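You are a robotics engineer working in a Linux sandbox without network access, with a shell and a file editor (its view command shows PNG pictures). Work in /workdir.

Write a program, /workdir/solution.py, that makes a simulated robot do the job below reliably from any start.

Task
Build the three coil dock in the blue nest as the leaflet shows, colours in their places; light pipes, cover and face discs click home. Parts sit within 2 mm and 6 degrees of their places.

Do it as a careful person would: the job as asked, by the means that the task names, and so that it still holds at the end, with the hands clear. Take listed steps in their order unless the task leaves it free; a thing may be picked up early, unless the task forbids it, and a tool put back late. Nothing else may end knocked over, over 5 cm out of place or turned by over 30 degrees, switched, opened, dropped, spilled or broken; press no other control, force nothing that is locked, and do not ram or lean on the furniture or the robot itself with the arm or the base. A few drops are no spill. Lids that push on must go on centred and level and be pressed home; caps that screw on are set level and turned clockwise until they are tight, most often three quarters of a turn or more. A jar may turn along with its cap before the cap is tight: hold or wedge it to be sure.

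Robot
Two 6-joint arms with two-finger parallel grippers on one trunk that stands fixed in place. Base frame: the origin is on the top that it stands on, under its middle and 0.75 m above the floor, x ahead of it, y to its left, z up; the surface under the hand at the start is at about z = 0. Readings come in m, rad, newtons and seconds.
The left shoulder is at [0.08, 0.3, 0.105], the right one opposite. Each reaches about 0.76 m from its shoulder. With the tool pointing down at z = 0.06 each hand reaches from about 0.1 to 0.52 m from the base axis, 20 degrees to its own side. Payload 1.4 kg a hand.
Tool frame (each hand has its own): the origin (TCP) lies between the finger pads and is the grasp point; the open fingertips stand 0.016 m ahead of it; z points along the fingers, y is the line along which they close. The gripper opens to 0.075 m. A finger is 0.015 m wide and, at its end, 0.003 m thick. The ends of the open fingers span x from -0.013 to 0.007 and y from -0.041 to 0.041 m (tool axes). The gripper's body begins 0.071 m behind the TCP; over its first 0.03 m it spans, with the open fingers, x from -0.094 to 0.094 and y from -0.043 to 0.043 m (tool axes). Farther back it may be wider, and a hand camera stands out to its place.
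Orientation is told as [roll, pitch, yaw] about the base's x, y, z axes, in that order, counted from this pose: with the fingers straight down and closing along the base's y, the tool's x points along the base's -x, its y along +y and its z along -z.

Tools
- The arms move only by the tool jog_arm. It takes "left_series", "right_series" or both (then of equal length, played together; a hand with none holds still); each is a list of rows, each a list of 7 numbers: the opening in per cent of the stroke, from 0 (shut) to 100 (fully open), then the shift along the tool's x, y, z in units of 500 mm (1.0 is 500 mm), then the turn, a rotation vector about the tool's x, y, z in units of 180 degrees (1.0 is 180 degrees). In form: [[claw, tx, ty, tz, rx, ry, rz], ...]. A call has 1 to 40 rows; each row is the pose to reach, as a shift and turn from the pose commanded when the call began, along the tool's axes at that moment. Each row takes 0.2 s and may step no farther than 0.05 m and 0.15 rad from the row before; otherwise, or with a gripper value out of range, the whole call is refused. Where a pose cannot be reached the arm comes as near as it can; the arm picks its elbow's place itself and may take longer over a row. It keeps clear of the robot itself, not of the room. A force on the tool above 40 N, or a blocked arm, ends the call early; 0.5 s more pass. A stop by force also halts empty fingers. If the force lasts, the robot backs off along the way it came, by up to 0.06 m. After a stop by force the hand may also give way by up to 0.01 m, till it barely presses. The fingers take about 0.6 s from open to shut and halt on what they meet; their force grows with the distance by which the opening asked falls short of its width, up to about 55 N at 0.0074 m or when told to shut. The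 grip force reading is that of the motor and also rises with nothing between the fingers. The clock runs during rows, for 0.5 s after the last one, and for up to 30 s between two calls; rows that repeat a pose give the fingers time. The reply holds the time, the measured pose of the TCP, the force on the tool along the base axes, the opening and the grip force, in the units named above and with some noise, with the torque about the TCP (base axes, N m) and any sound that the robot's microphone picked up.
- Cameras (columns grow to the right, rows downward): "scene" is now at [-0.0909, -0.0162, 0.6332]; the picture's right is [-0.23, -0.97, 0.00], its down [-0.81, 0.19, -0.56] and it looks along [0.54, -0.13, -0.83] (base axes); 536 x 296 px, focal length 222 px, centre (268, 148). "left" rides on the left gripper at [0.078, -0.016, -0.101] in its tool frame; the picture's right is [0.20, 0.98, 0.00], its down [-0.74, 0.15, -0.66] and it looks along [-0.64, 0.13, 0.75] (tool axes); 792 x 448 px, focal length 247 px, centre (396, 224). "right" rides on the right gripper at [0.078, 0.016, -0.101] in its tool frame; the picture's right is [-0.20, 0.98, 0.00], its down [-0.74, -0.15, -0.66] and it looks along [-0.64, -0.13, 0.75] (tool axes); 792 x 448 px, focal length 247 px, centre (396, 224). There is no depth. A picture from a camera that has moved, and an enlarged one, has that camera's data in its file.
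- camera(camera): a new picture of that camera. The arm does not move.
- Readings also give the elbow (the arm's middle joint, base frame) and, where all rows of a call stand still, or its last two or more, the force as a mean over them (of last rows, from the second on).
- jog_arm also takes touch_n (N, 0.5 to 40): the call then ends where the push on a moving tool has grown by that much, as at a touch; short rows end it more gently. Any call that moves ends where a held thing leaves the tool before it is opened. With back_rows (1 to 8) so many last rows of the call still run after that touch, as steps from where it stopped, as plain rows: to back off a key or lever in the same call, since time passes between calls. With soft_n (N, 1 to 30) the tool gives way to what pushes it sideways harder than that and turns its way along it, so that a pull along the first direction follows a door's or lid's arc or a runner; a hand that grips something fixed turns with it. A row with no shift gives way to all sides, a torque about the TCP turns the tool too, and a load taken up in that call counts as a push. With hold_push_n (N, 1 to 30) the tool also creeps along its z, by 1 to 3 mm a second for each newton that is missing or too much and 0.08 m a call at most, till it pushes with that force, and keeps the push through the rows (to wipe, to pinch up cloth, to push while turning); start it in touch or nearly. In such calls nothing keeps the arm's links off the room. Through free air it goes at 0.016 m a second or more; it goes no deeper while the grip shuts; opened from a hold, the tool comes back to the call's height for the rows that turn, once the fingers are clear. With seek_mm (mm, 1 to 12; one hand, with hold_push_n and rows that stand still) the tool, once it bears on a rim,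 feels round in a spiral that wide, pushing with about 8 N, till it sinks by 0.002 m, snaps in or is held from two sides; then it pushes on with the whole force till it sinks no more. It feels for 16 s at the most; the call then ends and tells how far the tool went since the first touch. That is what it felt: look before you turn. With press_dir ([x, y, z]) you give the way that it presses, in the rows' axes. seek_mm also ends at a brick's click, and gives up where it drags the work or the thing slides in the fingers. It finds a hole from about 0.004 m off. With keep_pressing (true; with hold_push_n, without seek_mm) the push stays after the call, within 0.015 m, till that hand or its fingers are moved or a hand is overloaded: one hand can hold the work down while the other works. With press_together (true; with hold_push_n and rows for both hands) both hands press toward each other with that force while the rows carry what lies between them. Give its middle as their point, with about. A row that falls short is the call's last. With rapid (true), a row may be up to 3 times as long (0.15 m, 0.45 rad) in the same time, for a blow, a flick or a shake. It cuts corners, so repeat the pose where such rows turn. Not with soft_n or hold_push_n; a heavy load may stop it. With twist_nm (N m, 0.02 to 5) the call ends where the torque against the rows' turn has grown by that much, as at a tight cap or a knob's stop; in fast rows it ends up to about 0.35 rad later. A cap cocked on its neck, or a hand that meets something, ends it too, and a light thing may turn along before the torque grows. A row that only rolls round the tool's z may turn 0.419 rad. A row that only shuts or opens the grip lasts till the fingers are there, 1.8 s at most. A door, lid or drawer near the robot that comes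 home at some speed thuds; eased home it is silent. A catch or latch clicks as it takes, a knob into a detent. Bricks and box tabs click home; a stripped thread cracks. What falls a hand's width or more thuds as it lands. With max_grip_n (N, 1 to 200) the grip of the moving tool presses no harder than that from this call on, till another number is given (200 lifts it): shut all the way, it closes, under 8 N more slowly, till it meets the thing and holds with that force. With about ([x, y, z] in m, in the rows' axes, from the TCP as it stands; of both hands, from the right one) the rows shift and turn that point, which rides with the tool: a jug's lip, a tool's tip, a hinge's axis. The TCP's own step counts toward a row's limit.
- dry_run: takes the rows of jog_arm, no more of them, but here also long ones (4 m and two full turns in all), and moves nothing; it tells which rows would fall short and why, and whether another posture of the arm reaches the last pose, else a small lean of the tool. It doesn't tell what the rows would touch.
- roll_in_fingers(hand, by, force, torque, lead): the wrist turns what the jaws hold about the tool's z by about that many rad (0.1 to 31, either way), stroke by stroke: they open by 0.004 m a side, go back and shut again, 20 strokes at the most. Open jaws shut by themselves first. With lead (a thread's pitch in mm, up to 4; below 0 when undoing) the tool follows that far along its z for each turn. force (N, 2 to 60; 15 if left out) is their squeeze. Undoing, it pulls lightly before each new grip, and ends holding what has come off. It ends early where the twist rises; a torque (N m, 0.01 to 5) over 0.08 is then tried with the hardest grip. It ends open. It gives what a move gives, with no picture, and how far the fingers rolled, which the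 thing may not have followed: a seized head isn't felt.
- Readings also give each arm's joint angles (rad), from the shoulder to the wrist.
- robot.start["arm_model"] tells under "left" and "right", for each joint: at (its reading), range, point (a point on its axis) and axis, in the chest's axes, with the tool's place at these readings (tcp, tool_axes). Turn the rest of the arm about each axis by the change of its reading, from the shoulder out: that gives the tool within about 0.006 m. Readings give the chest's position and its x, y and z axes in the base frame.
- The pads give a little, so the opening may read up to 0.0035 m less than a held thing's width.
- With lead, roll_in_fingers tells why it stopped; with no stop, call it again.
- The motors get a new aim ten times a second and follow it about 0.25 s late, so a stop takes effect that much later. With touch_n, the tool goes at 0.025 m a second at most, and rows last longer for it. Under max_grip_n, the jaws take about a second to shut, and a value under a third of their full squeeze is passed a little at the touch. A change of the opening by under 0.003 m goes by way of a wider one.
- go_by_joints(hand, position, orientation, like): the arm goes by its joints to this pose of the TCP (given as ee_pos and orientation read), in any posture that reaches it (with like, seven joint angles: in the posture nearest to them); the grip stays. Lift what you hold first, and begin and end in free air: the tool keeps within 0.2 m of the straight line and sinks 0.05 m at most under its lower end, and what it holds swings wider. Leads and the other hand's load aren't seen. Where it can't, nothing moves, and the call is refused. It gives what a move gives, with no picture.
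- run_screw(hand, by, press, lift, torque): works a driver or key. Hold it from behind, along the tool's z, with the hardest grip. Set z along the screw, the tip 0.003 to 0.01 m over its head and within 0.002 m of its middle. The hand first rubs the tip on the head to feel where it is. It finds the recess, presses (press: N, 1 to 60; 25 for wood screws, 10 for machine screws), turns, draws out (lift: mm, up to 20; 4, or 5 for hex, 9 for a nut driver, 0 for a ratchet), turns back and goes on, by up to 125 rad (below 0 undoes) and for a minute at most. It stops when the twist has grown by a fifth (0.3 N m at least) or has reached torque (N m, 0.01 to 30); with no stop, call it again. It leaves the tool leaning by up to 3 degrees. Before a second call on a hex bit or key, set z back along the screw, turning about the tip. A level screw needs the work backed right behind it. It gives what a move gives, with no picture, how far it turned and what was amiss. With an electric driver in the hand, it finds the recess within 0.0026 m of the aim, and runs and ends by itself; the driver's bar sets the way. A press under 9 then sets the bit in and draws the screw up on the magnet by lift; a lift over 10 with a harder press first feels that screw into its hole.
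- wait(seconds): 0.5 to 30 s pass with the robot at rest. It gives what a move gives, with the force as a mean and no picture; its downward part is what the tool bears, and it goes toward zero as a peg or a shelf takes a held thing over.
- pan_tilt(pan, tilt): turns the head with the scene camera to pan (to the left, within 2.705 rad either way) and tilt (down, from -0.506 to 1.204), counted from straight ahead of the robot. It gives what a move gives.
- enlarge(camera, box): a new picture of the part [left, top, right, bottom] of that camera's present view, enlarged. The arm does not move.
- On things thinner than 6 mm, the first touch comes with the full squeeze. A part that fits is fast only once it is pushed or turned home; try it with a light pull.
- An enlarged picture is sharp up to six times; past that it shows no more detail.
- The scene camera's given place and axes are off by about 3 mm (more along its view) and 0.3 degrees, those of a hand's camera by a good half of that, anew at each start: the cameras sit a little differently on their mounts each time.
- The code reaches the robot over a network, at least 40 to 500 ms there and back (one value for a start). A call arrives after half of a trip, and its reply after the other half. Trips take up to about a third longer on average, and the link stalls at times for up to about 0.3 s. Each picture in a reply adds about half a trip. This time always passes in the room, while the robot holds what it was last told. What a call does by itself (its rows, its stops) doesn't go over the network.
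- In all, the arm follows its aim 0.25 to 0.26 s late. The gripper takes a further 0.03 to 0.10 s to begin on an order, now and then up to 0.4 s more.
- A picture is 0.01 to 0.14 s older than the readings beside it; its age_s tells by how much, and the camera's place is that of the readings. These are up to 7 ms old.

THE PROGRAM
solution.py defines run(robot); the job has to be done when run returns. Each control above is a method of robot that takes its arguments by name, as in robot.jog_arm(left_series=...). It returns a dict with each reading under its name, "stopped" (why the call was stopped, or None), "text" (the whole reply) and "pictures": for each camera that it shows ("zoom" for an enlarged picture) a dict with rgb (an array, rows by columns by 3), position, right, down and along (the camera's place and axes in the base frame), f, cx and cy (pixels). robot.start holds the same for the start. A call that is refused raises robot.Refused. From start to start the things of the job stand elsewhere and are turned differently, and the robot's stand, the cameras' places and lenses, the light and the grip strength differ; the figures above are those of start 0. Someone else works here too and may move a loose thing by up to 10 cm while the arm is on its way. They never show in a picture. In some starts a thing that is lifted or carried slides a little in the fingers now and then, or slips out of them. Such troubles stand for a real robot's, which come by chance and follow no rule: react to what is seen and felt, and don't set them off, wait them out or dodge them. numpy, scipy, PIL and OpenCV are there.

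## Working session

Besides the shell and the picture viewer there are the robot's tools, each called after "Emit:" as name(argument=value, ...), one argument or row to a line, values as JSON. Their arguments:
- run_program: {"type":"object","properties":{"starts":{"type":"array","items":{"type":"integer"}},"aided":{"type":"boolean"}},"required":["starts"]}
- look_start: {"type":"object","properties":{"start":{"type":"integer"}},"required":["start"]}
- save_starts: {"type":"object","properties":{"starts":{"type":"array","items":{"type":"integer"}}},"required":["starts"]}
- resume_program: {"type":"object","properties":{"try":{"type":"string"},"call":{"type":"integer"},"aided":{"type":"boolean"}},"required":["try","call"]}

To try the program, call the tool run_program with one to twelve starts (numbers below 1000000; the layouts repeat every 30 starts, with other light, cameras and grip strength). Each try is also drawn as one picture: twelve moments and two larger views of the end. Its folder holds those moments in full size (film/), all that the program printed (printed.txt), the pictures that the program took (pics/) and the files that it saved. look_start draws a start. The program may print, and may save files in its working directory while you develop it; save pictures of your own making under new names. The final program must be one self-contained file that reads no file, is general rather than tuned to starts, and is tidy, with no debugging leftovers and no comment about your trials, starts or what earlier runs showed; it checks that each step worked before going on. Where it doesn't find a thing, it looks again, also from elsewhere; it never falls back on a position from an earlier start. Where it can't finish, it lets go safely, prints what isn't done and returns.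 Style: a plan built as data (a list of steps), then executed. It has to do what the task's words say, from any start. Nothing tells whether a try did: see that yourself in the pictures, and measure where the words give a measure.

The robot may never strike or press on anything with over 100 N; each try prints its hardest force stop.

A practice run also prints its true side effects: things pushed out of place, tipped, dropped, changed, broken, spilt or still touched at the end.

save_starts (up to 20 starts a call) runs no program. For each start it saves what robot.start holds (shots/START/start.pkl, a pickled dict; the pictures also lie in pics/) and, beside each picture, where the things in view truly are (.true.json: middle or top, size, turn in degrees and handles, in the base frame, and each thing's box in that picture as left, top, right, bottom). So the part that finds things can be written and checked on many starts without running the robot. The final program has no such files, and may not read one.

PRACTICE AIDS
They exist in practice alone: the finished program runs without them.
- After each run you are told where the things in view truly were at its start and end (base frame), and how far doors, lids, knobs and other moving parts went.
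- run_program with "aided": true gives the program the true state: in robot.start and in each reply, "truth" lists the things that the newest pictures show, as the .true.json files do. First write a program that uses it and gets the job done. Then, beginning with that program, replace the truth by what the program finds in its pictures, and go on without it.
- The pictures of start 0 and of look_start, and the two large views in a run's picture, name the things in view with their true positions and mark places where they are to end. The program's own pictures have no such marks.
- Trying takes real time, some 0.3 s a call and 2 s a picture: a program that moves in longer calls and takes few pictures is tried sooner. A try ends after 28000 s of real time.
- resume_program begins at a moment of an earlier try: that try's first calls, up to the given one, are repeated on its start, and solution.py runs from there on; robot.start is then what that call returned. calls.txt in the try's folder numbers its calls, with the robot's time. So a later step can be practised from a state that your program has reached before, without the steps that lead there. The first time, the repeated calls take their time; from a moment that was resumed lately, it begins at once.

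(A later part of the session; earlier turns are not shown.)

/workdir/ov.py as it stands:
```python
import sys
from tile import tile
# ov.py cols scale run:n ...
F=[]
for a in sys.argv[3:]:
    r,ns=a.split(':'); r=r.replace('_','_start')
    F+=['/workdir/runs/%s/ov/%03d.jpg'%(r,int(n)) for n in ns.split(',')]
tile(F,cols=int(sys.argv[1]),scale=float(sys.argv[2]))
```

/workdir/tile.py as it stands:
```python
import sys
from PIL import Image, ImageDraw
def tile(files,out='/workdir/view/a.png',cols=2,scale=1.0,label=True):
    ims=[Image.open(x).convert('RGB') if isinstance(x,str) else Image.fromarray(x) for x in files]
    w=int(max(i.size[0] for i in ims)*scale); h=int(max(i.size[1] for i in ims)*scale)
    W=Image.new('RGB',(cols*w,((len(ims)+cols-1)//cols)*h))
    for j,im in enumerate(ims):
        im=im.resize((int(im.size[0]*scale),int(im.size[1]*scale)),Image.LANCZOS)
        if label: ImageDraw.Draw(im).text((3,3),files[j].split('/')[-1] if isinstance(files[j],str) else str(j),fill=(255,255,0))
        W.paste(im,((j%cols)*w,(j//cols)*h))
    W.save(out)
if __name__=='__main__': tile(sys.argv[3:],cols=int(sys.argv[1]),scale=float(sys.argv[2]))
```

```bash
cd /workdir && cat src/80_work.py; cat hooks/log.py
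```

```text
# ---------------------------------------------------------------- the work

ATTEMPTS = 6
PUSHES = 3, 5, 7, 9
FLUSH = 1.5 * MM
SEATED = spread_of(0.7 * DEG, 0.7 * DEG, 0.4 * MM, 0.7 * MM)
UNSEATED = spread_of(6 * DEG, 3 * DEG, 2 * MM, 4 * MM)
SLID = np.diag(np.square([1 * DEG, 7 * DEG, 3 * DEG, 3 * MM, 0.5 * MM, 3 * MM]))


def misfit(kind, seat, place):
    """How far a part is from its seat at its worst end: sideways, and in height."""
    step = step_between(twin(seat, place, kind.period), place)
    length, width = np.array(kind.size[:2]) * MM
    return (np.linalg.norm(step[3:5]) + abs(step[2]) * length,
            abs(step[5]) + np.hypot(step[0] * width, step[1] * length))


class Builder(Scene):
    """Carries out the steps of the plan."""

    def __init__(self, robot):
        super().__init__(robot)
        self.clicking = []

    @property
    def all_clicked(self):
        """Whether every clicking part up to the present step has been heard to go home and stay."""
        return self.link.clicks >= len(self.clicking)

    # ---- taking and leaving a part

    def see_held(self, arm, pictures=None):
        """Finds out how the part lies in the fingers; it may have slid."""
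        thing = arm.held
        carry = carry_steps(thing.pose)
        doubt = carry @ SLID @ carry.T
        if not (pictures and self.sight(arm, pictures, thing, doubt)
                or self.look(arm, thing, 4 * MM, doubt) or self.look(arm, thing, 12 * MM, 5 * doubt)):
            raise Trouble(f"the {thing.kind.name} is not seen in the fingers")

    def approach(self, carry):
        """Brings the open hand over a part and looks. Tells whether it lies as the plan had it."""
        arm, thing, kind = carry.arm, carry.thing, carry.thing.kind
        self.find_bearings(arm)
        arm.opening = min(STROKE, carry.grip.width * MM + 2 * SPARE + 0.02)
        self.go(arm, drawn_back(carry.source @ carry.grasp, hover_of(thing, carry.grip)))
        if not self.look(arm, thing, 15 * MM, PUSHED, least=0.7):
            self.lose(thing)
            raise Trouble(f"the {kind.name} is not where it was seen")
        if kind.long:
            self.tell_ends(arm, thing)
        off = step_between(carry.source, twin(thing.pose, carry.source, kind.period))
        return np.abs(off[:3]).max() < 4 * DEG and np.abs(off[3:]).max() < 12 * MM

    def take(self, carry):
        arm, grip, thing, kind = carry.arm, carry.grip, carry.thing, carry.thing.kind
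        hover, opening = hover_of(thing, grip), min(STROKE, grip.width * MM + 2 * SPARE)

        def tool_at(height):
            return drawn_back(twin(thing.pose, carry.source, kind.period) @ carry.grasp, height)

        arm.opening = opening
        for height, margin in ((hover - 17 * MM, 5 * MM), (1.5 * MM if grip.push else 0, 3 * MM)):
            arm.line(tool_at(height), 5 * MM)
            if not self.look(arm, thing, margin):
                self.lose(thing)
                raise Trouble(f"the {kind.name} has moved")
        for tolerance in (1 * MM, 1.5 * MM, 1.5 * MM):
            if np.linalg.norm((arm.tool - tool_at(0))[:3, 3]) > tolerance and not grip.push:
                arm.line(tool_at(0))
        if grip.push:
            arm.line(tool_at(0), free=False, push=grip.push)
        if (arm.tool - tool_at(0))[2, 3] > 2.5 * MM:
            raise Trouble(f"the fingers do not get down beside the {kind.name}")
        arm.set_opening(0, max_grip_n=kind.squeeze)
        if not arm.closed_on(grip):
            arm.set_opening(opening)
            self.belief.loosen(thing, PUSHED / 4)
            raise Trouble(f"the fingers did not close on the {kind.name}")
        self.attach(arm, thing, grip)
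        arm.rise(hover)
        self.see_held(arm)

    def attach(self, arm, thing, grip):
        """The part now rides with the tool, centred and squared by the fingers."""
        terms = [(thing, np.eye(6)), (arm, arm.pull(thing.pose))]
        held = inverse(arm.tool) @ thing.pose
        middle = (grip.x * MM, 0, (max(grip.tips, 0) + grip.top) / 2 * MM)
        held[1, 3] -= apply(held, middle)[1]
        thing.pose, thing.holder, arm.held, arm.grip = held, arm, thing, grip
        self.belief.renew(thing, spread_of(1 * DEG, 1.5 * DEG, 0.6 * MM, 0.4 * MM), terms)

    def let_go(self, arm):
        """Opens the fingers a little and lifts them over the part."""
        thing, place = arm.held, arm.held.place
        self.belief.renew(thing, spread_of(1 * DEG, 1 * DEG, 1 * MM, 1 * MM),
                          [(thing, np.eye(6)), (arm, -arm.pull(place))])
        thing.pose, thing.holder, arm.held = place, None, None
        arm.set_opening(arm.grip.width * MM + 8 * MM)
        arm.rise(hover_of(thing, arm.grip) - 6 * MM)

    def set_down(self, arm, tool):
        """Stands the part on the bench, about where it would be with the tool in that pose."""
        def landing():
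            place = tool @ arm.held.pose
            return level(*place[:2, 3], 0, yaw_of(place)) @ inverse(arm.held.pose)

        self.go(arm, drawn_back(landing(), 20 * MM))
        self.see_held(arm)
        arm.line(landing(), 3 * MM, free=False, push=4)
        self.let_go(arm)

    def set_aside(self, arm):
        """Stands the part on a free spot of the bench that the arm can reach as it holds it."""
        thing, grasp = arm.held, inverse(arm.held.pose)
        for spot in self.free_spots(thing.kind, thing.place[:3, 3]):
            frames = [spot @ level(0, 0, 0, yaw) for yaw in np.arange(0, WHOLE, thing.kind.period or 15 * DEG)]
            costs = [self.room.stance_cost(arm, thing, above(frame, max(0, 1 - arm.grip.tips) * MM), arm.grip,
                                           grasp, 25 * MM) for frame in frames]
            if min(costs) < 4:
                return self.set_down(arm, frames[np.argmin(costs)] @ grasp)
        raise Trouble(f"there is no room to put the {thing.kind.name} down")

    # ---- bringing a part to its seat

    def seat_of(self, step):
        return self.dock.pose @ level(step.x * MM, 0, (NEST_TOP + step.z) * MM)

    def clearance(self, step):
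        """How high over its seat a part is clear of its guides and of the dock."""
        over_all = self.dock.shape.bounds[1, 2] - (NEST_TOP + step.z) * MM
        return max(step.kind.entry * MM, over_all if step.kind.long else 0)

    def relay(self, thing, target, rise):
        """A carry to a spot on the bench from which a part can be brought on to the target."""
        options, tried = [], []
        for spot in self.free_spots(thing.kind, 0.6 * target[:3, 3] + 0.4 * thing.pose[:3, 3]):
            if any(np.abs(step_between(spot, other) / np.repeat([0.4, 0.06], 3)).max() < 1 for other in tried):
                continue
            tried.append(spot)
            first = self.room.carry(thing, thing.pose, spot, 25 * MM, PITCHES)
            onward = first and self.room.carry(thing, spot, target, rise)
            if onward:
                options.append((first.cost + onward.cost, first))
            if len(options) > 2 or len(tried) > 40:
                break
        return min(options, key=lambda option: option[0])[1] if options else None

    def fetch(self, step):
        """Takes up a part for the step, by way of the bench if no arm can do the whole way."""
        kind, target = step.kind, above(self.seat_of(step), step.kind.drop * MM)
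        rise = self.clearance(step) + 14 * MM
        if self.missing()[kind]:
            self.survey()
        things = [thing for thing in self.all_of(kind) if self.on_dock(thing.pose)] or self.all_of(kind)
        for _ in range(5):
            direct = list(filter(None, (self.room.carry(thing, thing.pose, target, rise) for thing in things)))
            carry = (min(direct, key=lambda carry: carry.cost) if direct else
                     next(filter(None, (self.relay(thing, target, rise) for thing in things)), None))
            if carry is None:
                for thing in things:
                    arm = self.watch(thing.pose[:3, 3])
                    if not (arm and self.look(arm, thing, 15 * MM, PUSHED, least=0.7)):
                        self.lose(thing)
                raise Trouble(f"no {kind.name} is found that an arm can bring")
            things = [carry.thing]
            if self.approach(carry):
                self.take(carry)
                if direct:
                    return carry
                self.set_down(carry.arm, carry.target @ carry.grasp)
        raise Trouble(f"the {kind.name} does not lie still")

    # ---- seating a part

    def see_dock(self, arm):
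        """One picture of the dock, and of the part in the hand, to learn where the dock is."""
        length = np.linspace(-0.155, 0.155, 32)
        points = apply(self.dock.pose, [(x, y, 0.015) for x in length for y in (-0.045, 0.045)])
        local = apply(inverse(arm.camera), points)
        shown = (local[:, 2] > 0.05) & (np.abs(local[:, :2]) < local[:, 2:] * (0.95, 0.55)).all(1)
        hidden = arm.held and arm.held.kind.long
        for _ in range(2):
            pictures = [arm.picture(None if hidden else np.vstack([points[shown], arm.tool[:3, 3]]))]
            if self.sight(arm, pictures, self.dock):
                return pictures
        raise Trouble("the dock is not seen clearly")

    def insert(self, step, carry):
        """Lines the part up over its seat and lowers it in. Tells whether it went all the way."""
        arm, thing, kind = carry.arm, carry.thing, step.kind
        clear, drop = self.clearance(step), kind.drop * MM

        def seat():
            return twin(self.seat_of(step), carry.target @ carry.grasp @ thing.pose, kind.period)

        def tool_at(height):
            return above(seat(), height) @ inverse(thing.pose)

        def look():
            self.see_held(arm, self.see_dock(arm))
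            return misfit(kind, seat(), thing.place)

        if thing.place[2, 3] > seat()[2, 3] + clear + 8 * MM or not self.on_dock(thing.place):
            if kind is COVER:
                self.peep(arm, tool_at(clear + 14 * MM))
            self.go(arm, tool_at(clear + 14 * MM))
            look()
        arm.line(tool_at(clear + 4 * MM), 4 * MM)
        for turn_of in range(5):
            if look()[0] < 0.6 * MM + 0.002 * kind.size[0] * MM and (turn_of or clear <= kind.entry * MM):
                break
            arm.line(tool_at((kind.entry + 3) * MM), 4 * MM)
        depth, clicks = max(drop, (kind.entry - 5) * MM), self.link.clicks
        arm.line(tool_at(depth), 2 * MM, free=False)
        if depth > drop + 3 * MM and look()[1] > depth + 2.5 * MM:
            return False
        for push in PUSHES if kind.spots else [0 if drop else 3]:
            if self.link.clicks <= clicks:
                arm.line(tool_at(drop), 3 * MM, free=False, push=push)
        if self.link.clicks > clicks:
            return True
        aside, high = look()
        return aside < 2.5 * MM and high < drop + (4 if kind.spots or kind.entry > 8 else 2.2) * MM

    def peep(self, arm, tool):
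        """Stops beside the dock on the way in, while the part in the hand does not yet hide it."""
        for side in sorted((-1, 1), key=lambda side: side * tool[:3, 1] @ self.dock.pose[:3, 1] * SIDE[arm.name]):
            beside = shifted(tool, side * 0.06 * self.dock.pose[:3, 1])
            if self.room.reach(arm, beside) is not None:
                self.go(arm, beside)
                self.see_dock(arm)
                return

    def press(self, step, x):
        """Presses lightly with the shut fingers on a spot of a part in the dock, until it clicks."""
        kind, seat = step.kind, self.seat_of(step)
        thing = next((thing for thing in self.all_of(kind) if self.on_dock(thing.pose)), Thing(kind, seat))
        grip, options = Grip(0, kind.size[2], kind.size[2] + 0.5, x), []
        for arm, pitch, yaw in itertools.product(self.arms, UPRIGHT, np.arange(0, WHOLE, 30 * DEG)):
            grasp = grasp_pose(grip, yaw, pitch)
            options.append((self.room.stance_cost(arm, thing, seat, grip, grasp, 25 * MM) + 5 * pitch ** 2
                            + 0.5 * np.linalg.norm(arm.tool[:3, 3] - seat[:3, 3]), arm, grasp))
        cost, arm, grasp = min(options, key=lambda option: option[0])
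        if cost < np.inf:
            self.find_bearings(arm)
            arm.opening = 0
            self.go(arm, above(seat, 15 * MM) @ grasp)
            self.see_dock(arm)
            arm.line(above(self.seat_of(step), 4 * MM) @ grasp, 4 * MM)
            for push in PUSHES:
                if not self.all_clicked:
                    arm.line(self.seat_of(step) @ grasp, 2 * MM, free=False, push=push)
            arm.rise(25 * MM)

    def secure(self, step, thing):
        """While a click is owing, presses on the clicking parts, the newest first."""
        for earlier in 2 * self.clicking[::-1]:
            for x in earlier.kind.spots:
                if not self.all_clicked:
                    self.press(earlier, x)
        if not self.all_clicked:
            arm = self.watch(thing.pose[:3, 3])
            if step.kind.spots and not (arm and self.check(arm, step, thing) < FLUSH):
                raise Trouble(f"the {step.kind.name} has not clicked home")
            print(f"A click was not heard with the {step.kind.name}, though all was pressed again.")
            self.link.clicks = len(self.clicking)

    def check(self, arm, step, thing, least=0.55):
        """Makes sure by eye that the part lies in its seat. Gives how high it stands."""
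        kind = thing.kind
        thing.pose = twin(self.seat_of(step), thing.pose, kind.period)
        self.belief.renew(thing, SEATED, [(self.dock, carry_steps(inverse(self.dock.pose) @ thing.pose))])
        self.see_dock(arm)
        if not self.look(arm, thing, 5 * MM, UNSEATED, least):
            self.lose(thing)
            raise Trouble(f"the {kind.name} is not seen in its place")
        aside, high = misfit(kind, self.seat_of(step), thing.pose)
        limit = (4 if kind.spots else 2.2 + 0.008 * kind.size[0]) * MM
        if not (kind.spots and self.all_clicked) and (aside > 2 * MM or high > limit):
            raise Trouble(f"the {kind.name} does not sit right")
        return high

    def review(self, step):
        """After trouble at the dock: the part, if a fresh look finds it in its seat after all."""
        kind, seat = step.kind, self.seat_of(step)
        things = [thing for thing in self.all_of(kind) if misfit(kind, seat, thing.pose)[0] < 0.02]
        lost = any(k is kind and np.linalg.norm(point - seat[:3, 3]) < 0.08 for _, k, point in self.hints)
        if not (things or lost) or not (arm := self.watch(seat[:3, 3])):
            return None
        if not things:
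            things = [Thing(kind, seat)]
            self.things += things
        try:
            high = self.check(arm, step, things[0], FAIR)
        except Trouble:
            return None
        return things[0] if high < FLUSH or self.all_clicked else None

    def place(self, step):
        carry = self.fetch(step)
        if not any(self.insert(step, carry) for _ in range(4)):
            raise Trouble(f"the {step.kind.name} does not go in")
        self.let_go(carry.arm)
        self.check(carry.arm, step, carry.thing)
        return carry.thing

    def fit(self, step):
        """Does one step of the plan. The part then counts as a piece of the dock."""
        self.clicking = [earlier for earlier in PLAN[:PLAN.index(step) + 1] if earlier.kind.spots]
        thing = self.review(step) or self.place(step)
        for arm in self.arms:
            if (lacking := self.dock.shape.bounds[1, 2] + 0.025 - arm.tool[2, 3]) > 0:
                arm.rise(lacking)
        self.secure(step, thing)
        self.forget(thing)
        self.wanted[step.kind] -= 1
        self.dock.shape.add(thing.shape, step.x, NEST_TOP + step.z, edges=step.kind is not SINK)

    # ---- going through the plan

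    def recover(self):
        """After some trouble, gets both hands clear and empty."""
        for arm in self.arms:
            if arm.held and not (arm.set_opening(0) and arm.closed_on(arm.grip)):
                self.lose(arm.held)
            if arm.tool[2, 3] < 0.12:
                self.room.spurned.append(arm.tool)
                arm.rise(30 * MM)
            if arm.held:
                self.set_aside(arm)

    def persist(self, job, *arguments):
        """Does a job, beginning it again after any trouble."""
        for attempt in range(ATTEMPTS):
            try:
                if attempt:
                    self.recover()
                return job(*arguments)
            except Trouble as trouble:
                print(f"Trouble: {trouble}.")
        raise Trouble(f"gave up after {ATTEMPTS} attempts")

    def prepare(self):
        for arm in self.arms:
            if not arm.calibrated and not arm.calibrate():
                raise Trouble(f"the {arm.name} hand's camera does not see its fingers")
        self.survey()
        self.dock.shape = nest_shape()

    def withdraw(self):
        self.recover()
        for arm in self.arms:
            self.park(arm)


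def run(robot):
    builder, done = Builder(robot), 0
    try:
        builder.persist(builder.prepare)
        for step in PLAN:
            builder.persist(builder.fit, step)
            done += 1
    except Trouble as trouble:
        print(f"Stopped: {trouble}.")
    try:
        builder.persist(builder.withdraw)
    except Trouble:
        print("The hands could not be withdrawn.")
    left = ", ".join(step.kind.name for step in PLAN[done:])
    print(f"Not fitted: {left}." if left else "The dock is built.")


# ======================= development hooks (not part of the final program)
import pickle, time, os, traceback, json
np.set_printoptions(precision=2, suppress=True, linewidth=220)
LOG = open("log.txt", "w", buffering=1); os.makedirs("ov", exist_ok=True); T0 = time.time()
class D: calls = 0; n = 0; B = None; last_truth = []; fits = []; scans = 0
def log(*a): print("[%d %.0fs]" % (D.calls, time.time() - T0), *a, file=LOG)
def fmt(s): return "r(%.1f %.1f %.1f) t(%.1f %.1f %.1f)" % (*(s[:3] / DEG), *(s[3:] / MM))
def raw(p): return dict(png=cv2.imencode(".jpg", p.rgb, [cv2.IMWRITE_JPEG_QUALITY, 97])[1], f=p.f, c=p.centre, pose=p.pose)
def wrap(cls):
    def deco(f):
        old = getattr(cls, f.__name__); setattr(cls, f.__name__, lambda *a, **k: f(old, *a, **k))
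    return deco
def print(*a, _p=print, **k):
    if k: _p(*a, **k)
    else: _p(*a); log("PRINT", *a)
@wrap(Link)
def call(old, self, control, **k):
    r = old(self, control, **k); D.calls += 1
    if D.calls > 1400: raise SystemError("too long")
    if "truth" in r and r["truth"]: D.last_truth = r["truth"]["things"] if isinstance(r["truth"], dict) else r["truth"]
    extra = [l for l in r["text"].split("\n") if not l.startswith(("time_s", "left_", "right_", "chest", "head pan", "left joints", "right joints", "taken")) and "times; it has" not in l and "stops so far" not in l and l.strip()]
    if extra or r.get("stopped"): log("  !!", control, r.get("stopped"), extra)
    return r
def overlay(fitter, where):
    seen = list(fitter.seen(where)); p, rows = max(seen, key=lambda s: len(s[1])) if seen else (fitter.pictures[0], np.zeros((0, 12)))
    im = (255 * (p.rgb / 255.) ** .7).astype("uint8").copy()
    for u, v in p.project(apply(where, rows[:, :3])):
        cv2.circle(im, (int((u - .5) * 16), int((v - .5) * 16)), 14, (255, 0, 0), -1, cv2.LINE_AA, 4)
    return im, p
@wrap(Fitter)
def locate(old, self, guess, spread):
    f = old(self, guess, spread); D.fits.append((self, guess, spread, f)); return f
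@wrap(Scene)
def sight(old, self, eye, pictures, thing, *a, **k):
    D.fits = []; D.B = self; t = time.process_time(); r = old(self, eye, pictures, thing, *a, **k); D.n += 1
    F, g, sp, f = D.fits[-1] if r is None or r is D.fits[-1][3] else D.fits[0]
    log("  see#%d" % D.n, eye.name, thing.kind.name, "HELD" if thing.holder else "", "OK" if r else "FAIL", " ".join("%.2f" % x[3].support for x in D.fits), "n=%d" % f.count, fmt(f.step), "cpu %.1f" % (time.process_time() - t))
    im, p = overlay(F, f.pose); D.fits = []
    cv2.imwrite("ov/%03d.jpg" % D.n, im[..., ::-1], [cv2.IMWRITE_JPEG_QUALITY, 85])
    plain = lambda x: tuple(plain(y) for y in x) if isinstance(x, tuple) else [plain(y) for y in x] if isinstance(x, list) else x
    pickle.dump(dict(kind=thing.kind.name, held=bool(thing.holder), pics=[raw(p)], guess=g, spread=sp, pose=f.pose, support=f.support, eye=eye.name, camera=eye.camera,
                     blinds=[(s.rows if isinstance(s, Balls) else plain(s.solids), w) for s, w in F.blinds], tool=inverse(eye.mount) if eye is not self.head else None), open("ov/%03d.pkl" % D.n, "wb"))
    return r
@wrap(Scene)
def try_out(old, self, eye, pictures, kind, where):
    m = old(self, eye, pictures, kind, where); D.fits = []
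    if m > .55: log("  try", eye.name, kind.name, np.round(where[:2, 3], 3), "yaw %.0f" % (yaw_of(where) / DEG), "%.2f" % m)
    return m
@wrap(Eye)
def tiles(old, self, points):
    r = old(self, points); D.scans += 1; pickle.dump(dict(eye=self.name, camera=self.camera, pics=[raw(p) for p in r]), open("scan%d.pkl" % D.scans, "wb")); log("SCAN", D.scans, self.name, len(r)); return r
@wrap(Scene)
def survey(old, self):
    old(self); log("SURVEYED missing", [k.name for k in self.missing().elements()])
    D.vain = getattr(D, "vain", 0) + bool(self.missing())
    if D.vain > 2: raise SystemError("search in vain")
    if D.scans < 12: log("  things", [(t.kind.name[:7], *np.round(t.pose[:2, 3], 2).tolist()) for t in self.things])
@wrap(Arm)
def follow(old, self, path, push=0.0, free=True, **k):
    before = self.motors; r = old(self, path, push, free, **k)
    goal = forward(self.name, path[-1]); e = self.tool[:3, 3] - goal[:3, 3]
    F = r.get(self.name + "_mean force", r[self.name + "_ft_force"])
    log("  move", self.name, "n=%d" % len(path), "push %g" % push if push else "", "at", np.round(self.tool[:3, 3] / MM, 1), "err", np.round(e / MM, 1), "dq", np.round((self.joints - path[-1]) * 1e3).astype(int), "F", np.round(F, 0), "w %.1f" % (self.read("gripper_width") / MM))
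    return r
@wrap(Arm)
def set_opening(old, self, o, **k):
    r = old(self, o, **k); log("  grip", self.name, "%.1f -> %.1f" % (o / MM, self.read("gripper_width") / MM), "N", self.read("finger_force")); return r
@wrap(Builder)
def approach(old, self, c):
    t = c.source @ c.grasp; u = c.target @ c.grasp
    log("TAKE", c.thing.kind.name, c.thing.pose[:3, 3].round(3).tolist(), "tilt %.0f" % (angle_between(c.source[:3, 2], UP) / DEG), "to", c.target[:3, 3].round(3).tolist(), c.arm.name, "cost %.1f" % c.cost, "pitch %.0f" % (np.arcsin(-c.grasp[2, 0]) / DEG), "yaw %.0f -> %.0f" % (yaw_of(t @ pose(TOOL_DOWN)) / DEG, yaw_of(u @ pose(TOOL_DOWN)) / DEG))
    return old(self, c)
@wrap(Builder)
def insert(old, self, step, c):
    r = old(self, step, c); log("INSERT", step.kind.name, r, "clicks %d/%d" % (self.link.clicks, len(self.clicking)), fmt(step_between(twin(self.seat_of(step), c.thing.place, step.kind.period), c.thing.place))); return r
@wrap(Builder)
def check(old, self, arm, step, thing, *a):
    try: return old(self, arm, step, thing, *a)
    finally: log("CHECK", thing.kind.name, fmt(step_between(twin(self.seat_of(step), thing.pose, thing.kind.period), thing.pose)))
@wrap(Builder)
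def press(old, self, step, x): log("PRESS", step.kind.name, step.x, x); return old(self, step, x)
@wrap(Builder)
def set_down(old, self, *a): log("SETDOWN"); return old(self, *a)
_run = run
def run(robot):
    try: _run(robot)
    except Exception: log(traceback.format_exc()); print("CRASH")
    log("END cpu %.0f" % time.process_time())
```

```bash
cd /workdir && cat seg.sh; cat /tmp/map.py | head -60; grep -n "PRINT\|TAKE\|SURVEYED" runs/023_start129/log.txt | cut -c1-200 | tail -22
```

```text
#!/bin/bash
# seg.sh run_start from to
awk -v a=$2 -v b=$3 '{n=substr($1,2)+0} n>=a&&n<=b' /workdir/runs/${1/_/_start}/log.txt | grep -v "stops so far.*None\|None \['stops so far\|  try " | sed -E 's/^\[([0-9]+) [0-9]+s\] */\1 /; s/ cpu.*//; s/ dq \[[^]]*\]//; s/  +/ /g' | cut -c1-${4:-150}
exec(open('/workdir/dev.py').read())
class R:
    class Refused(Exception): pass
R.start=pickle.load(open('/workdir/shots/9/start.pkl','rb')); B=Builder(R)
arm=B.arms[0]
def best(kind,x,y,yaw=0):
    t=Thing(kind,level(x,y,0,yaw)); B.things.append(t); b=(np.inf,0)
    for pitch in PITCHES:
        for grip in kind.grips:
            base=2.5*(pitch/.5)**2
            if base>b[0]: continue
            for a in np.arange(0,WHOLE-.01,grip.period or 15*DEG):
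                b=min(b,(base+B.room.stance_cost(arm,t,t.pose,grip,grasp_pose(grip,a,pitch),hover_of(t,grip)),pitch))
    B.things.remove(t); return b
if __name__=='__main__':
  for kind in (PIPE,SINK,FACES[0],FAN):
    print(kind.name)
    for y in np.arange(.3,.481,.03):
        print('%.2f'%y,*['%9s'%('%.1f/%d'%(c,round(p/DEG)) if c<99 else '-') for x in np.r_[.0,.03,.06,.09,.105,.12,.135,.15,.17] for c,p in [best(kind,x,y,.3)]],flush=True)
    print('far',*['%.2f:%s'%(r,'%.1f/%d'%(c,round(p/DEG)) if c<99 else '-') for r in np.arange(.52,.68,.02) for c,p in [best(kind,.06+r,.3,.3)]])
82:[71 235s] SURVEYED missing []
84:[71 235s] TAKE floor [0.163, 0.56, 0.006] tilt 2 to [0.297, 0.234, 0.01] left cost 0.1 pitch -0 yaw 115 -> -29
110:[93 306s] TAKE board [0.3, 0.562, 0.014] tilt 0 to [0.291, 0.236, 0.022] left cost 0.4 pitch -0 yaw 92 -> 91
142:[119 391s] TAKE fan [0.169, -0.06, 0.0] tilt 0 to [0.289, 0.35, 0.024] left cost 0.6 pitch -0 yaw -86 -> 1
169:[142 460s] TAKE light pipe [0.183, 0.153, -0.0] tilt 0 to [0.291, 0.271, 0.023] left cost 0.4 pitch -0 yaw 1 -> -14
198:[164 517s] TAKE light pipe [0.389, 0.03, -0.0] tilt 0 to [0.292, 0.197, 0.023] left cost 0.5 pitch -0 yaw 61 -> -29
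231:[189 630s] PRINT Trouble: no light pipe is found that an arm can bring.
235:[192 689s] PRINT Trouble: no light pipe is found that an arm can bring.
239:[195 745s] PRINT Trouble: no light pipe is found that an arm can bring.
243:[198 800s] PRINT Trouble: no light pipe is found that an arm can bring.
247:[201 860s] PRINT Trouble: no light pipe is found that an arm can bring.
251:[204 920s] PRINT Trouble: no light pipe is found that an arm can bring.
252:[204 920s] PRINT Stopped: gave up after 6 attempts.
255:[206 927s] PRINT Not fitted: light pipe, heat sink, heat sink, heat sink, ferrite, ferrite, ferrite, blue coil, yellow coil, red coil, cover, black face disc, grey face disc, pink face disc.
```

```bash
cd /workdir && grep -n "board\|INSERT\|PRINT" runs/023_start107/log.txt | cut -c1-170 | sed -n 1,60p
```

```text
12:[23 64s]   try scene board [0.33 0.15] yaw -92 0.89
13:[23 65s]   try scene board [0.33 0.14] yaw 89 0.73
18:[23 70s]   see#5 scene board  OK 0.89 n=400 r(0.2 -0.1 1.3) t(1.6 2.6 -0.7) cpu 0.4
68:[35 113s]   things [('leaflet', 0.52, -0.16), ('nest', 0.3, -0.17), ('cover', 0.55, 0.18), ('floor', 0.17, 0.03), ('board', 0.34, 0.15), ('ferrite', 0.23, -0.41), ('fa
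104:[64 207s] INSERT floor True clicks 0/0 r(0.2 0.2 0.0) t(-0.2 0.4 -0.2)
110:[68 216s] TAKE board [0.335, 0.155, 0.013] tilt 0 to [0.3, -0.169, 0.022] left cost 2.4 pitch 22 yaw -90 -> -90
115:[75 251s]   see#45 left board  OK 0.86 n=311 r(-0.4 -0.8 0.1) t(-1.0 -1.6 0.5) cpu 0.3
117:[78 258s]   see#46 left board  OK 0.84 n=313 r(-0.1 0.0 0.1) t(-0.4 -0.7 -0.1) cpu 0.0
119:[80 261s]   see#47 left board  OK 0.82 n=316 r(-0.1 0.1 -0.0) t(-0.2 -0.1 0.1) cpu 0.0
123:[84 272s]   see#48 left board HELD OK 0.81 0.81 n=305 r(0.1 0.1 0.0) t(-0.6 -0.0 0.3) cpu 0.3
126:[87 289s]   see#50 left board HELD OK 0.79 0.78 n=305 r(-0.0 0.0 0.0) t(0.0 -0.0 0.1) cpu 0.3
129:[89 294s]   see#52 left board HELD OK 0.78 0.78 n=305 r(-0.1 0.0 0.0) t(-0.1 -0.1 0.1) cpu 0.4
132:[91 298s]   see#54 left board HELD OK 0.78 0.78 n=305 r(-0.0 0.0 0.0) t(-0.1 -0.0 0.1) cpu 0.4
135:[93 302s]   see#56 left board HELD OK 0.80 0.80 n=304 r(-0.1 0.0 0.0) t(-0.0 -0.0 0.0) cpu 0.3
136:[93 302s] INSERT board False clicks 0/0 r(0.3 -0.1 0.1) t(0.4 0.5 18.3)
139:[95 307s]   see#58 left board HELD OK 0.78 0.78 n=304 r(-0.0 0.0 0.0) t(-0.0 -0.0 0.0) cpu 0.4
142:[97 312s]   see#60 left board HELD OK 0.78 0.78 n=304 r(-0.0 0.0 0.0) t(-0.1 -0.0 0.1) cpu 0.4
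145:[99 316s]   see#62 left board HELD OK 0.78 0.78 n=304 r(0.0 0.0 0.0) t(-0.0 -0.0 0.0) cpu 0.4
148:[101 323s]   see#64 left board HELD OK 0.78 0.79 n=305 r(0.0 0.1 0.0) t(0.1 -0.0 -0.0) cpu 0.4
149:[101 323s] INSERT board False clicks 0/0 r(-0.1 -0.2 0.2) t(-0.7 1.1 17.8)
152:[103 329s]   see#66 left board HELD OK 0.78 0.78 n=305 r(-0.0 0.1 0.0) t(0.1 0.0 -0.0) cpu 0.3
155:[105 334s]   see#68 left board HELD OK 0.77 0.77 n=305 r(-0.0 0.1 -0.0) t(0.1 0.0 -0.0) cpu 0.4
158:[107 339s]   see#70 left board HELD OK 0.78 0.79 n=305 r(-0.0 0.1 0.0) t(0.1 0.0 -0.0) cpu 0.4
161:[109 344s]   see#72 left board HELD OK 0.78 0.79 n=305 r(-0.0 0.1 0.0) t(0.1 0.0 -0.0) cpu 0.4
164:[111 350s]   see#74 left board HELD OK 0.78 0.80 n=290 r(-0.0 0.1 0.0) t(-0.1 -0.0 0.0) cpu 0.4
165:[111 350s] INSERT board False clicks 0/0 r(0.0 -0.2 0.2) t(1.0 0.3 17.3)
168:[113 356s]   see#76 left board HELD OK 0.78 0.79 n=305 r(-0.0 0.1 0.0) t(0.1 0.0 -0.0) cpu 0.4
171:[115 364s]   see#78 left board HELD OK 0.80 0.80 n=304 r(-0.0 0.1 0.0) t(0.1 -0.0 -0.1) cpu 0.3
172:[115 364s] INSERT board False clicks 0/0 r(0.4 0.1 0.0) t(-1.3 -0.6 18.9)
173:[115 364s] PRINT Trouble: the board does not go in.
178:[120 397s]   see#79 left board HELD OK 0.79 0.79 n=305 r(0.0 0.1 -0.0) t(0.1 0.1 -0.0) cpu 0.3
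183:[125 420s]   see#80 left board  OK 0.84 0.85 n=406 r(-4.3 -0.7 -0.5) t(-0.7 -6.3 1.2) cpu 0.5
184:[125 420s] PRINT Trouble: no board is found that an arm can bring.
187:[128 430s]   see#81 left board  OK 0.85 0.85 n=404 r(-1.1 -0.1 0.0) t(0.8 -1.6 0.1) cpu 0.5
188:[128 430s] PRINT Trouble: no board is found that an arm can bring.
190:[130 437s]   see#82 left board  OK 0.85 n=406 r(-0.4 0.0 0.1) t(-0.1 0.0 -0.1) cpu 0.0
191:[130 437s] PRINT Trouble: no board is found that an arm can bring.
193:[132 443s]   see#83 left board  OK 0.86 n=406 r(-0.2 0.1 -0.0) t(-0.4 0.1 -0.5) cpu 0.1
194:[132 443s] PRINT Trouble: no board is found that an arm can bring.
196:[134 450s]   see#84 left board  OK 0.86 n=406 r(-0.2 -0.1 0.0) t(0.3 -0.3 0.2) cpu 0.0
197:[134 450s] PRINT Trouble: no board is found that an arm can bring.
198:[134 450s] PRINT Stopped: gave up after 6 attempts.
200:[135 456s] PRINT Not fitted: board, fan, light pipe, light pipe, light pipe, heat sink, heat sink, heat sink, ferrite, ferrite, ferrite, blue coil, yellow coil, red c
```

```bash
cd /workdir && ./seg.sh 023_107 84 112 140 | grep -v "HELD"; echo; ./seg.sh 023_129 186 196 160
```

```text
86 move left n=43 at [ 298.6 -160.4 66.9] err [-1.8 1.7 -1.1] F [ 1. -3. 1.] w 48.8
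87 see#49 left nest OK 0.90 n=28 r(0.1 -0.2 -0.3) t(0.6 0.1 0.3)
88 move left n=5 at [ 300.9 -162.5 59.4] err [ 0.5 -0.6 1.5] F [ 0. -1. 1.] w 48.8
89 see#51 left nest OK 0.89 n=49 r(0.1 -0.4 -0.0) t(0.5 1.2 3.4)
90 move left n=2 at [ 300.7 -163. 58.1] err [ 0.3 -0.7 1.2] F [ 1. -1. 0.] w 48.8
91 see#53 left nest OK 0.90 n=48 r(0.0 -0.1 0.0) t(0.2 0.5 1.3)
92 move left n=7 at [ 300.9 -162.1 49.6] err [0.4 0.4 0.8] F [ 2. -4. 1.] w 48.8
93 see#55 left nest OK 0.86 n=60 r(-0.7 0.1 -0.0) t(-0.8 -0.5 -2.6)
93 INSERT board False clicks 0/0 r(0.3 -0.1 0.1) t(0.4 0.5 18.3)
94 move left n=3 at [ 301.8 -161.4 58.1] err [1.2 0.8 0.3] F [-1. 1. -1.] w 48.8
95 see#57 left nest OK 0.90 n=49 r(-0.1 -0.1 0.0) t(-0.0 0.1 0.9)
96 move left n=2 at [ 299.9 -163.2 57.1] err [-0.7 -0.9 0.3] F [-2. 3. -0.] w 48.8
97 see#59 left nest OK 0.86 n=51 r(-0.0 -0.1 -0.0) t(0.0 0.1 0.4)
98 move left n=2 at [ 301. -162.1 56.6] err [ 0.3 0.3 -0.2] F [-1. 2. 0.] w 48.8
99 see#61 left nest OK 0.90 n=48 r(-0.0 -0.1 0.1) t(-0.1 0.5 0.6)
100 move left n=7 at [ 301.1 -162.2 51.2] err [0.5 0.3 2.4] F [ 2. -2. 4.] w 48.8
101 see#63 left nest OK 0.69 n=75 r(-0.0 -0.0 0.0) t(0.4 -0.6 -0.4)
101 INSERT board False clicks 0/0 r(-0.1 -0.2 0.2) t(-0.7 1.1 17.8)
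102 move left n=4 at [ 300. -163.8 58. ] err [-0.6 -1.4 0.3] F [-3. 2. -1.] w 48.8
103 see#65 left nest OK 0.90 n=48 r(0.0 -0.1 -0.0) t(0.1 0.1 0.5)
104 move left n=2 at [ 300.3 -161.2 55.3] err [-0.3 1.2 -1.5] F [ 1. -2. 0.] w 48.8
105 see#67 left nest OK 0.89 n=47 r(0.0 -0.1 -0.0) t(0.1 0.2 0.8)
106 move left n=2 at [ 299.9 -163.3 57.4] err [-0.7 -0.9 0.7] F [-0. 0. -2.] w 48.8
107 see#69 left nest OK 0.90 n=50 r(-0.0 -0.0 0.0) t(0.1 -0.1 0.6)
108 move left n=2 at [ 300.9 -162.2 57.1] err [0.2 0.2 0.4] F [-1. 1. -1.] w 48.8
109 see#71 left nest OK 0.90 n=49 r(-0.0 -0.0 0.1) t(-0.2 0.4 0.3)
110 move left n=7 at [ 300.7 -163.2 50.7] err [ 0. -0.9 2. ] F [-0. 0. 0.] w 48.8
111 see#73 left nest OK 0.60 n=123 r(-0.1 0.1 -0.1) t(-0.2 -0.3 -0.3)
111 INSERT board False clicks 0/0 r(0.0 -0.2 0.2) t(1.0 0.3 17.3)
112 move left n=4 at [ 300.9 -162.7 58.2] err [0.2 0. 0.5] F [-1. 3. -1.] w 48.8

186 see#93 left nest OK 0.89 n=737 r(-0.1 -0.0 0.1) t(-0.6 -0.6 0.2)
187 see#94 left light pipe OK 0.93 n=78 r(0.1 -0.3 -0.0) t(-0.2 -0.6 1.3)
187 CHECK light pipe r(0.1 -0.1 0.0) t(-0.0 -0.0 0.2)
188 move left n=20 at [179. 220.2 115.4] err [-0.5 1.2 -0.3] F [0. 1. 1.] w 17.5
189 see#95 left light pipe OK 0.81 0.81 n=105 r(1.1 0.5 0.0) t(-1.0 0.0 0.4)
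189 PRINT Trouble: no light pipe is found that an arm can bring.
190 move left n=10 at [179.6 220.2 145.4] err [ 0.2 0.2 -0.3] F [-0. 0. -1.] w 17.5
191 move left n=6 at [179.3 218. 115.5] err [-0.2 -1. -0.2] F [ 0. -1. 1.] w 17.5
192 see#96 left light pipe OK 0.79 0.80 n=105 r(1.0 0.3 -0.0) t(0.0 -0.1 0.2)
192 PRINT Trouble: no light pipe is found that an arm can bring.
193 move left n=10 at [179.5 217.6 145.5] err [ 0.3 -0.3 -0.1] F [-1. 1. -1.] w 17.5
194 move left n=6 at [179.5 218.8 115.9] err [ 0. -0.1 0.1] F [ 1. -1. 0.] w 17.5
195 see#97 left light pipe OK 0.79 0.79 n=105 r(0.8 0.3 0.0) t(-0.3 -0.6 0.3)
195 PRINT Trouble: no light pipe is found that an arm can bring.
196 move left n=10 at [179.9 219. 146. ] err [ 0.3 -0. 0. ] F [ 0. -0. -1.] w 17.5
```

```bash
cd /workdir && python ov.py 2 0.8 023_107:51,53,55,56
```

```text
(no output)
```

View /workdir/view/a.png

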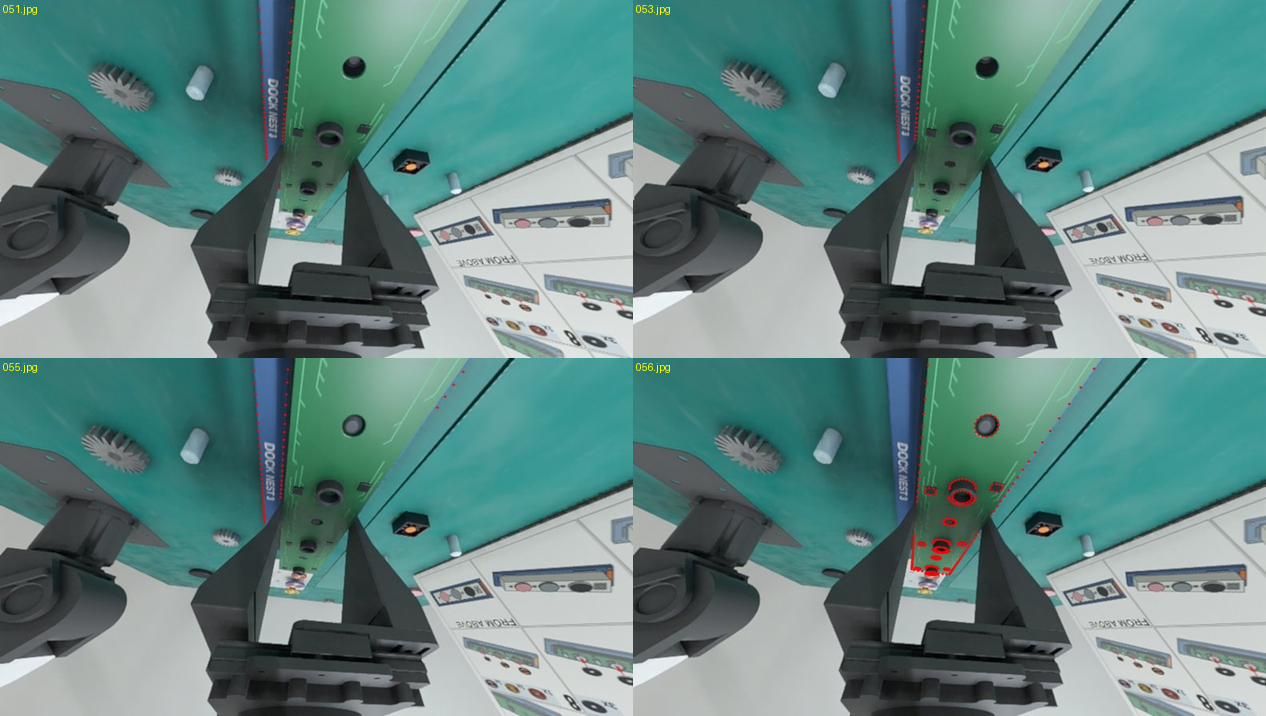

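```bash
cd /workdir && cat runs/02[0-3]_start*/log.txt | grep "INSERT" | sed -E 's/.*INSERT (.*) (True|False).*/\1 \2/' | sort | uniq -c; grep -h "INSERT.*False" runs/02[0-3]_start*/log.txt | cut -c1-120 | grep -v board | head -40
```

```text
     11 black face disc True
      1 blue coil False
     14 blue coil True
      4 board False
     17 board True
     11 cover True
     10 fan False
     16 fan True
      3 ferrite False
     42 ferrite True
      1 floor False
     20 floor True
      1 grey face disc False
     11 grey face disc True
      4 heat sink False
     42 heat sink True
     47 light pipe True
     10 pink face disc True
     14 red coil True
      1 yellow coil False
     14 yellow coil True
[57 202s] INSERT floor False clicks 0/0 r(-0.2 -0.7 0.2) t(2.6 0.2 1.2)
[626 1527s] INSERT grey face disc False clicks 5/6 r(-6.6 2.2 0.1) t(-1.1 -2.2 1.3)
[265 745s] INSERT heat sink False clicks 3/3 r(-0.1 0.5 0.0) t(-0.6 0.1 2.2)
[273 770s] INSERT heat sink False clicks 3/3 r(-0.2 0.3 0.0) t(-0.4 -0.1 2.2)
[279 789s] INSERT heat sink False clicks 3/3 r(-0.1 0.8 0.0) t(-0.5 -0.1 2.5)
[287 810s] INSERT heat sink False clicks 3/3 r(-0.3 0.8 0.0) t(-0.3 -0.2 2.7)
[342 943s] INSERT ferrite False clicks 3/3 r(-8.7 -4.5 -0.3) t(0.1 -0.1 4.5)
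[421 987s] INSERT blue coil False clicks 3/3 r(0.1 0.0 -0.0) t(-0.7 1.4 4.2)
[102 366s] INSERT fan False clicks 0/0 r(-0.6 -0.6 0.2) t(1.1 0.1 2.3)
[111 390s] INSERT fan False clicks 0/0 r(-0.2 -0.6 0.5) t(1.4 -0.9 2.6)
[116 407s] INSERT fan False clicks 0/0 r(-0.3 -0.7 0.6) t(1.6 -0.8 2.4)
[121 421s] INSERT fan False clicks 0/0 r(-0.5 -0.7 0.5) t(1.4 -0.7 2.6)
[347 977s] INSERT ferrite False clicks 3/3 r(-12.0 -5.4 -0.6) t(0.1 -0.5 4.7)
[113 326s] INSERT fan False clicks 0/0 r(-6.3 -0.4 -0.7) t(0.3 1.1 2.4)
[115 361s] INSERT fan False clicks 0/0 r(-10.8 0.3 -0.1) t(-0.1 -1.2 2.9)
[386 968s] INSERT ferrite False clicks 3/3 r(8.0 -9.0 0.6) t(0.3 0.1 4.3)
[422 1015s] INSERT yellow coil False clicks 3/3 r(0.0 -0.0 0.0) t(1.3 1.9 5.8)
[122 453s] INSERT fan False clicks 0/0 r(0.0 -0.1 0.2) t(-0.3 1.8 2.4)
[131 474s] INSERT fan False clicks 0/0 r(0.6 0.6 0.0) t(-0.5 2.8 2.8)
[138 492s] INSERT fan False clicks 0/0 r(0.2 0.2 -0.1) t(-0.9 1.6 3.8)
[145 513s] INSERT fan False clicks 0/0 r(0.3 0.2 0.1) t(-0.2 1.1 4.8)
```

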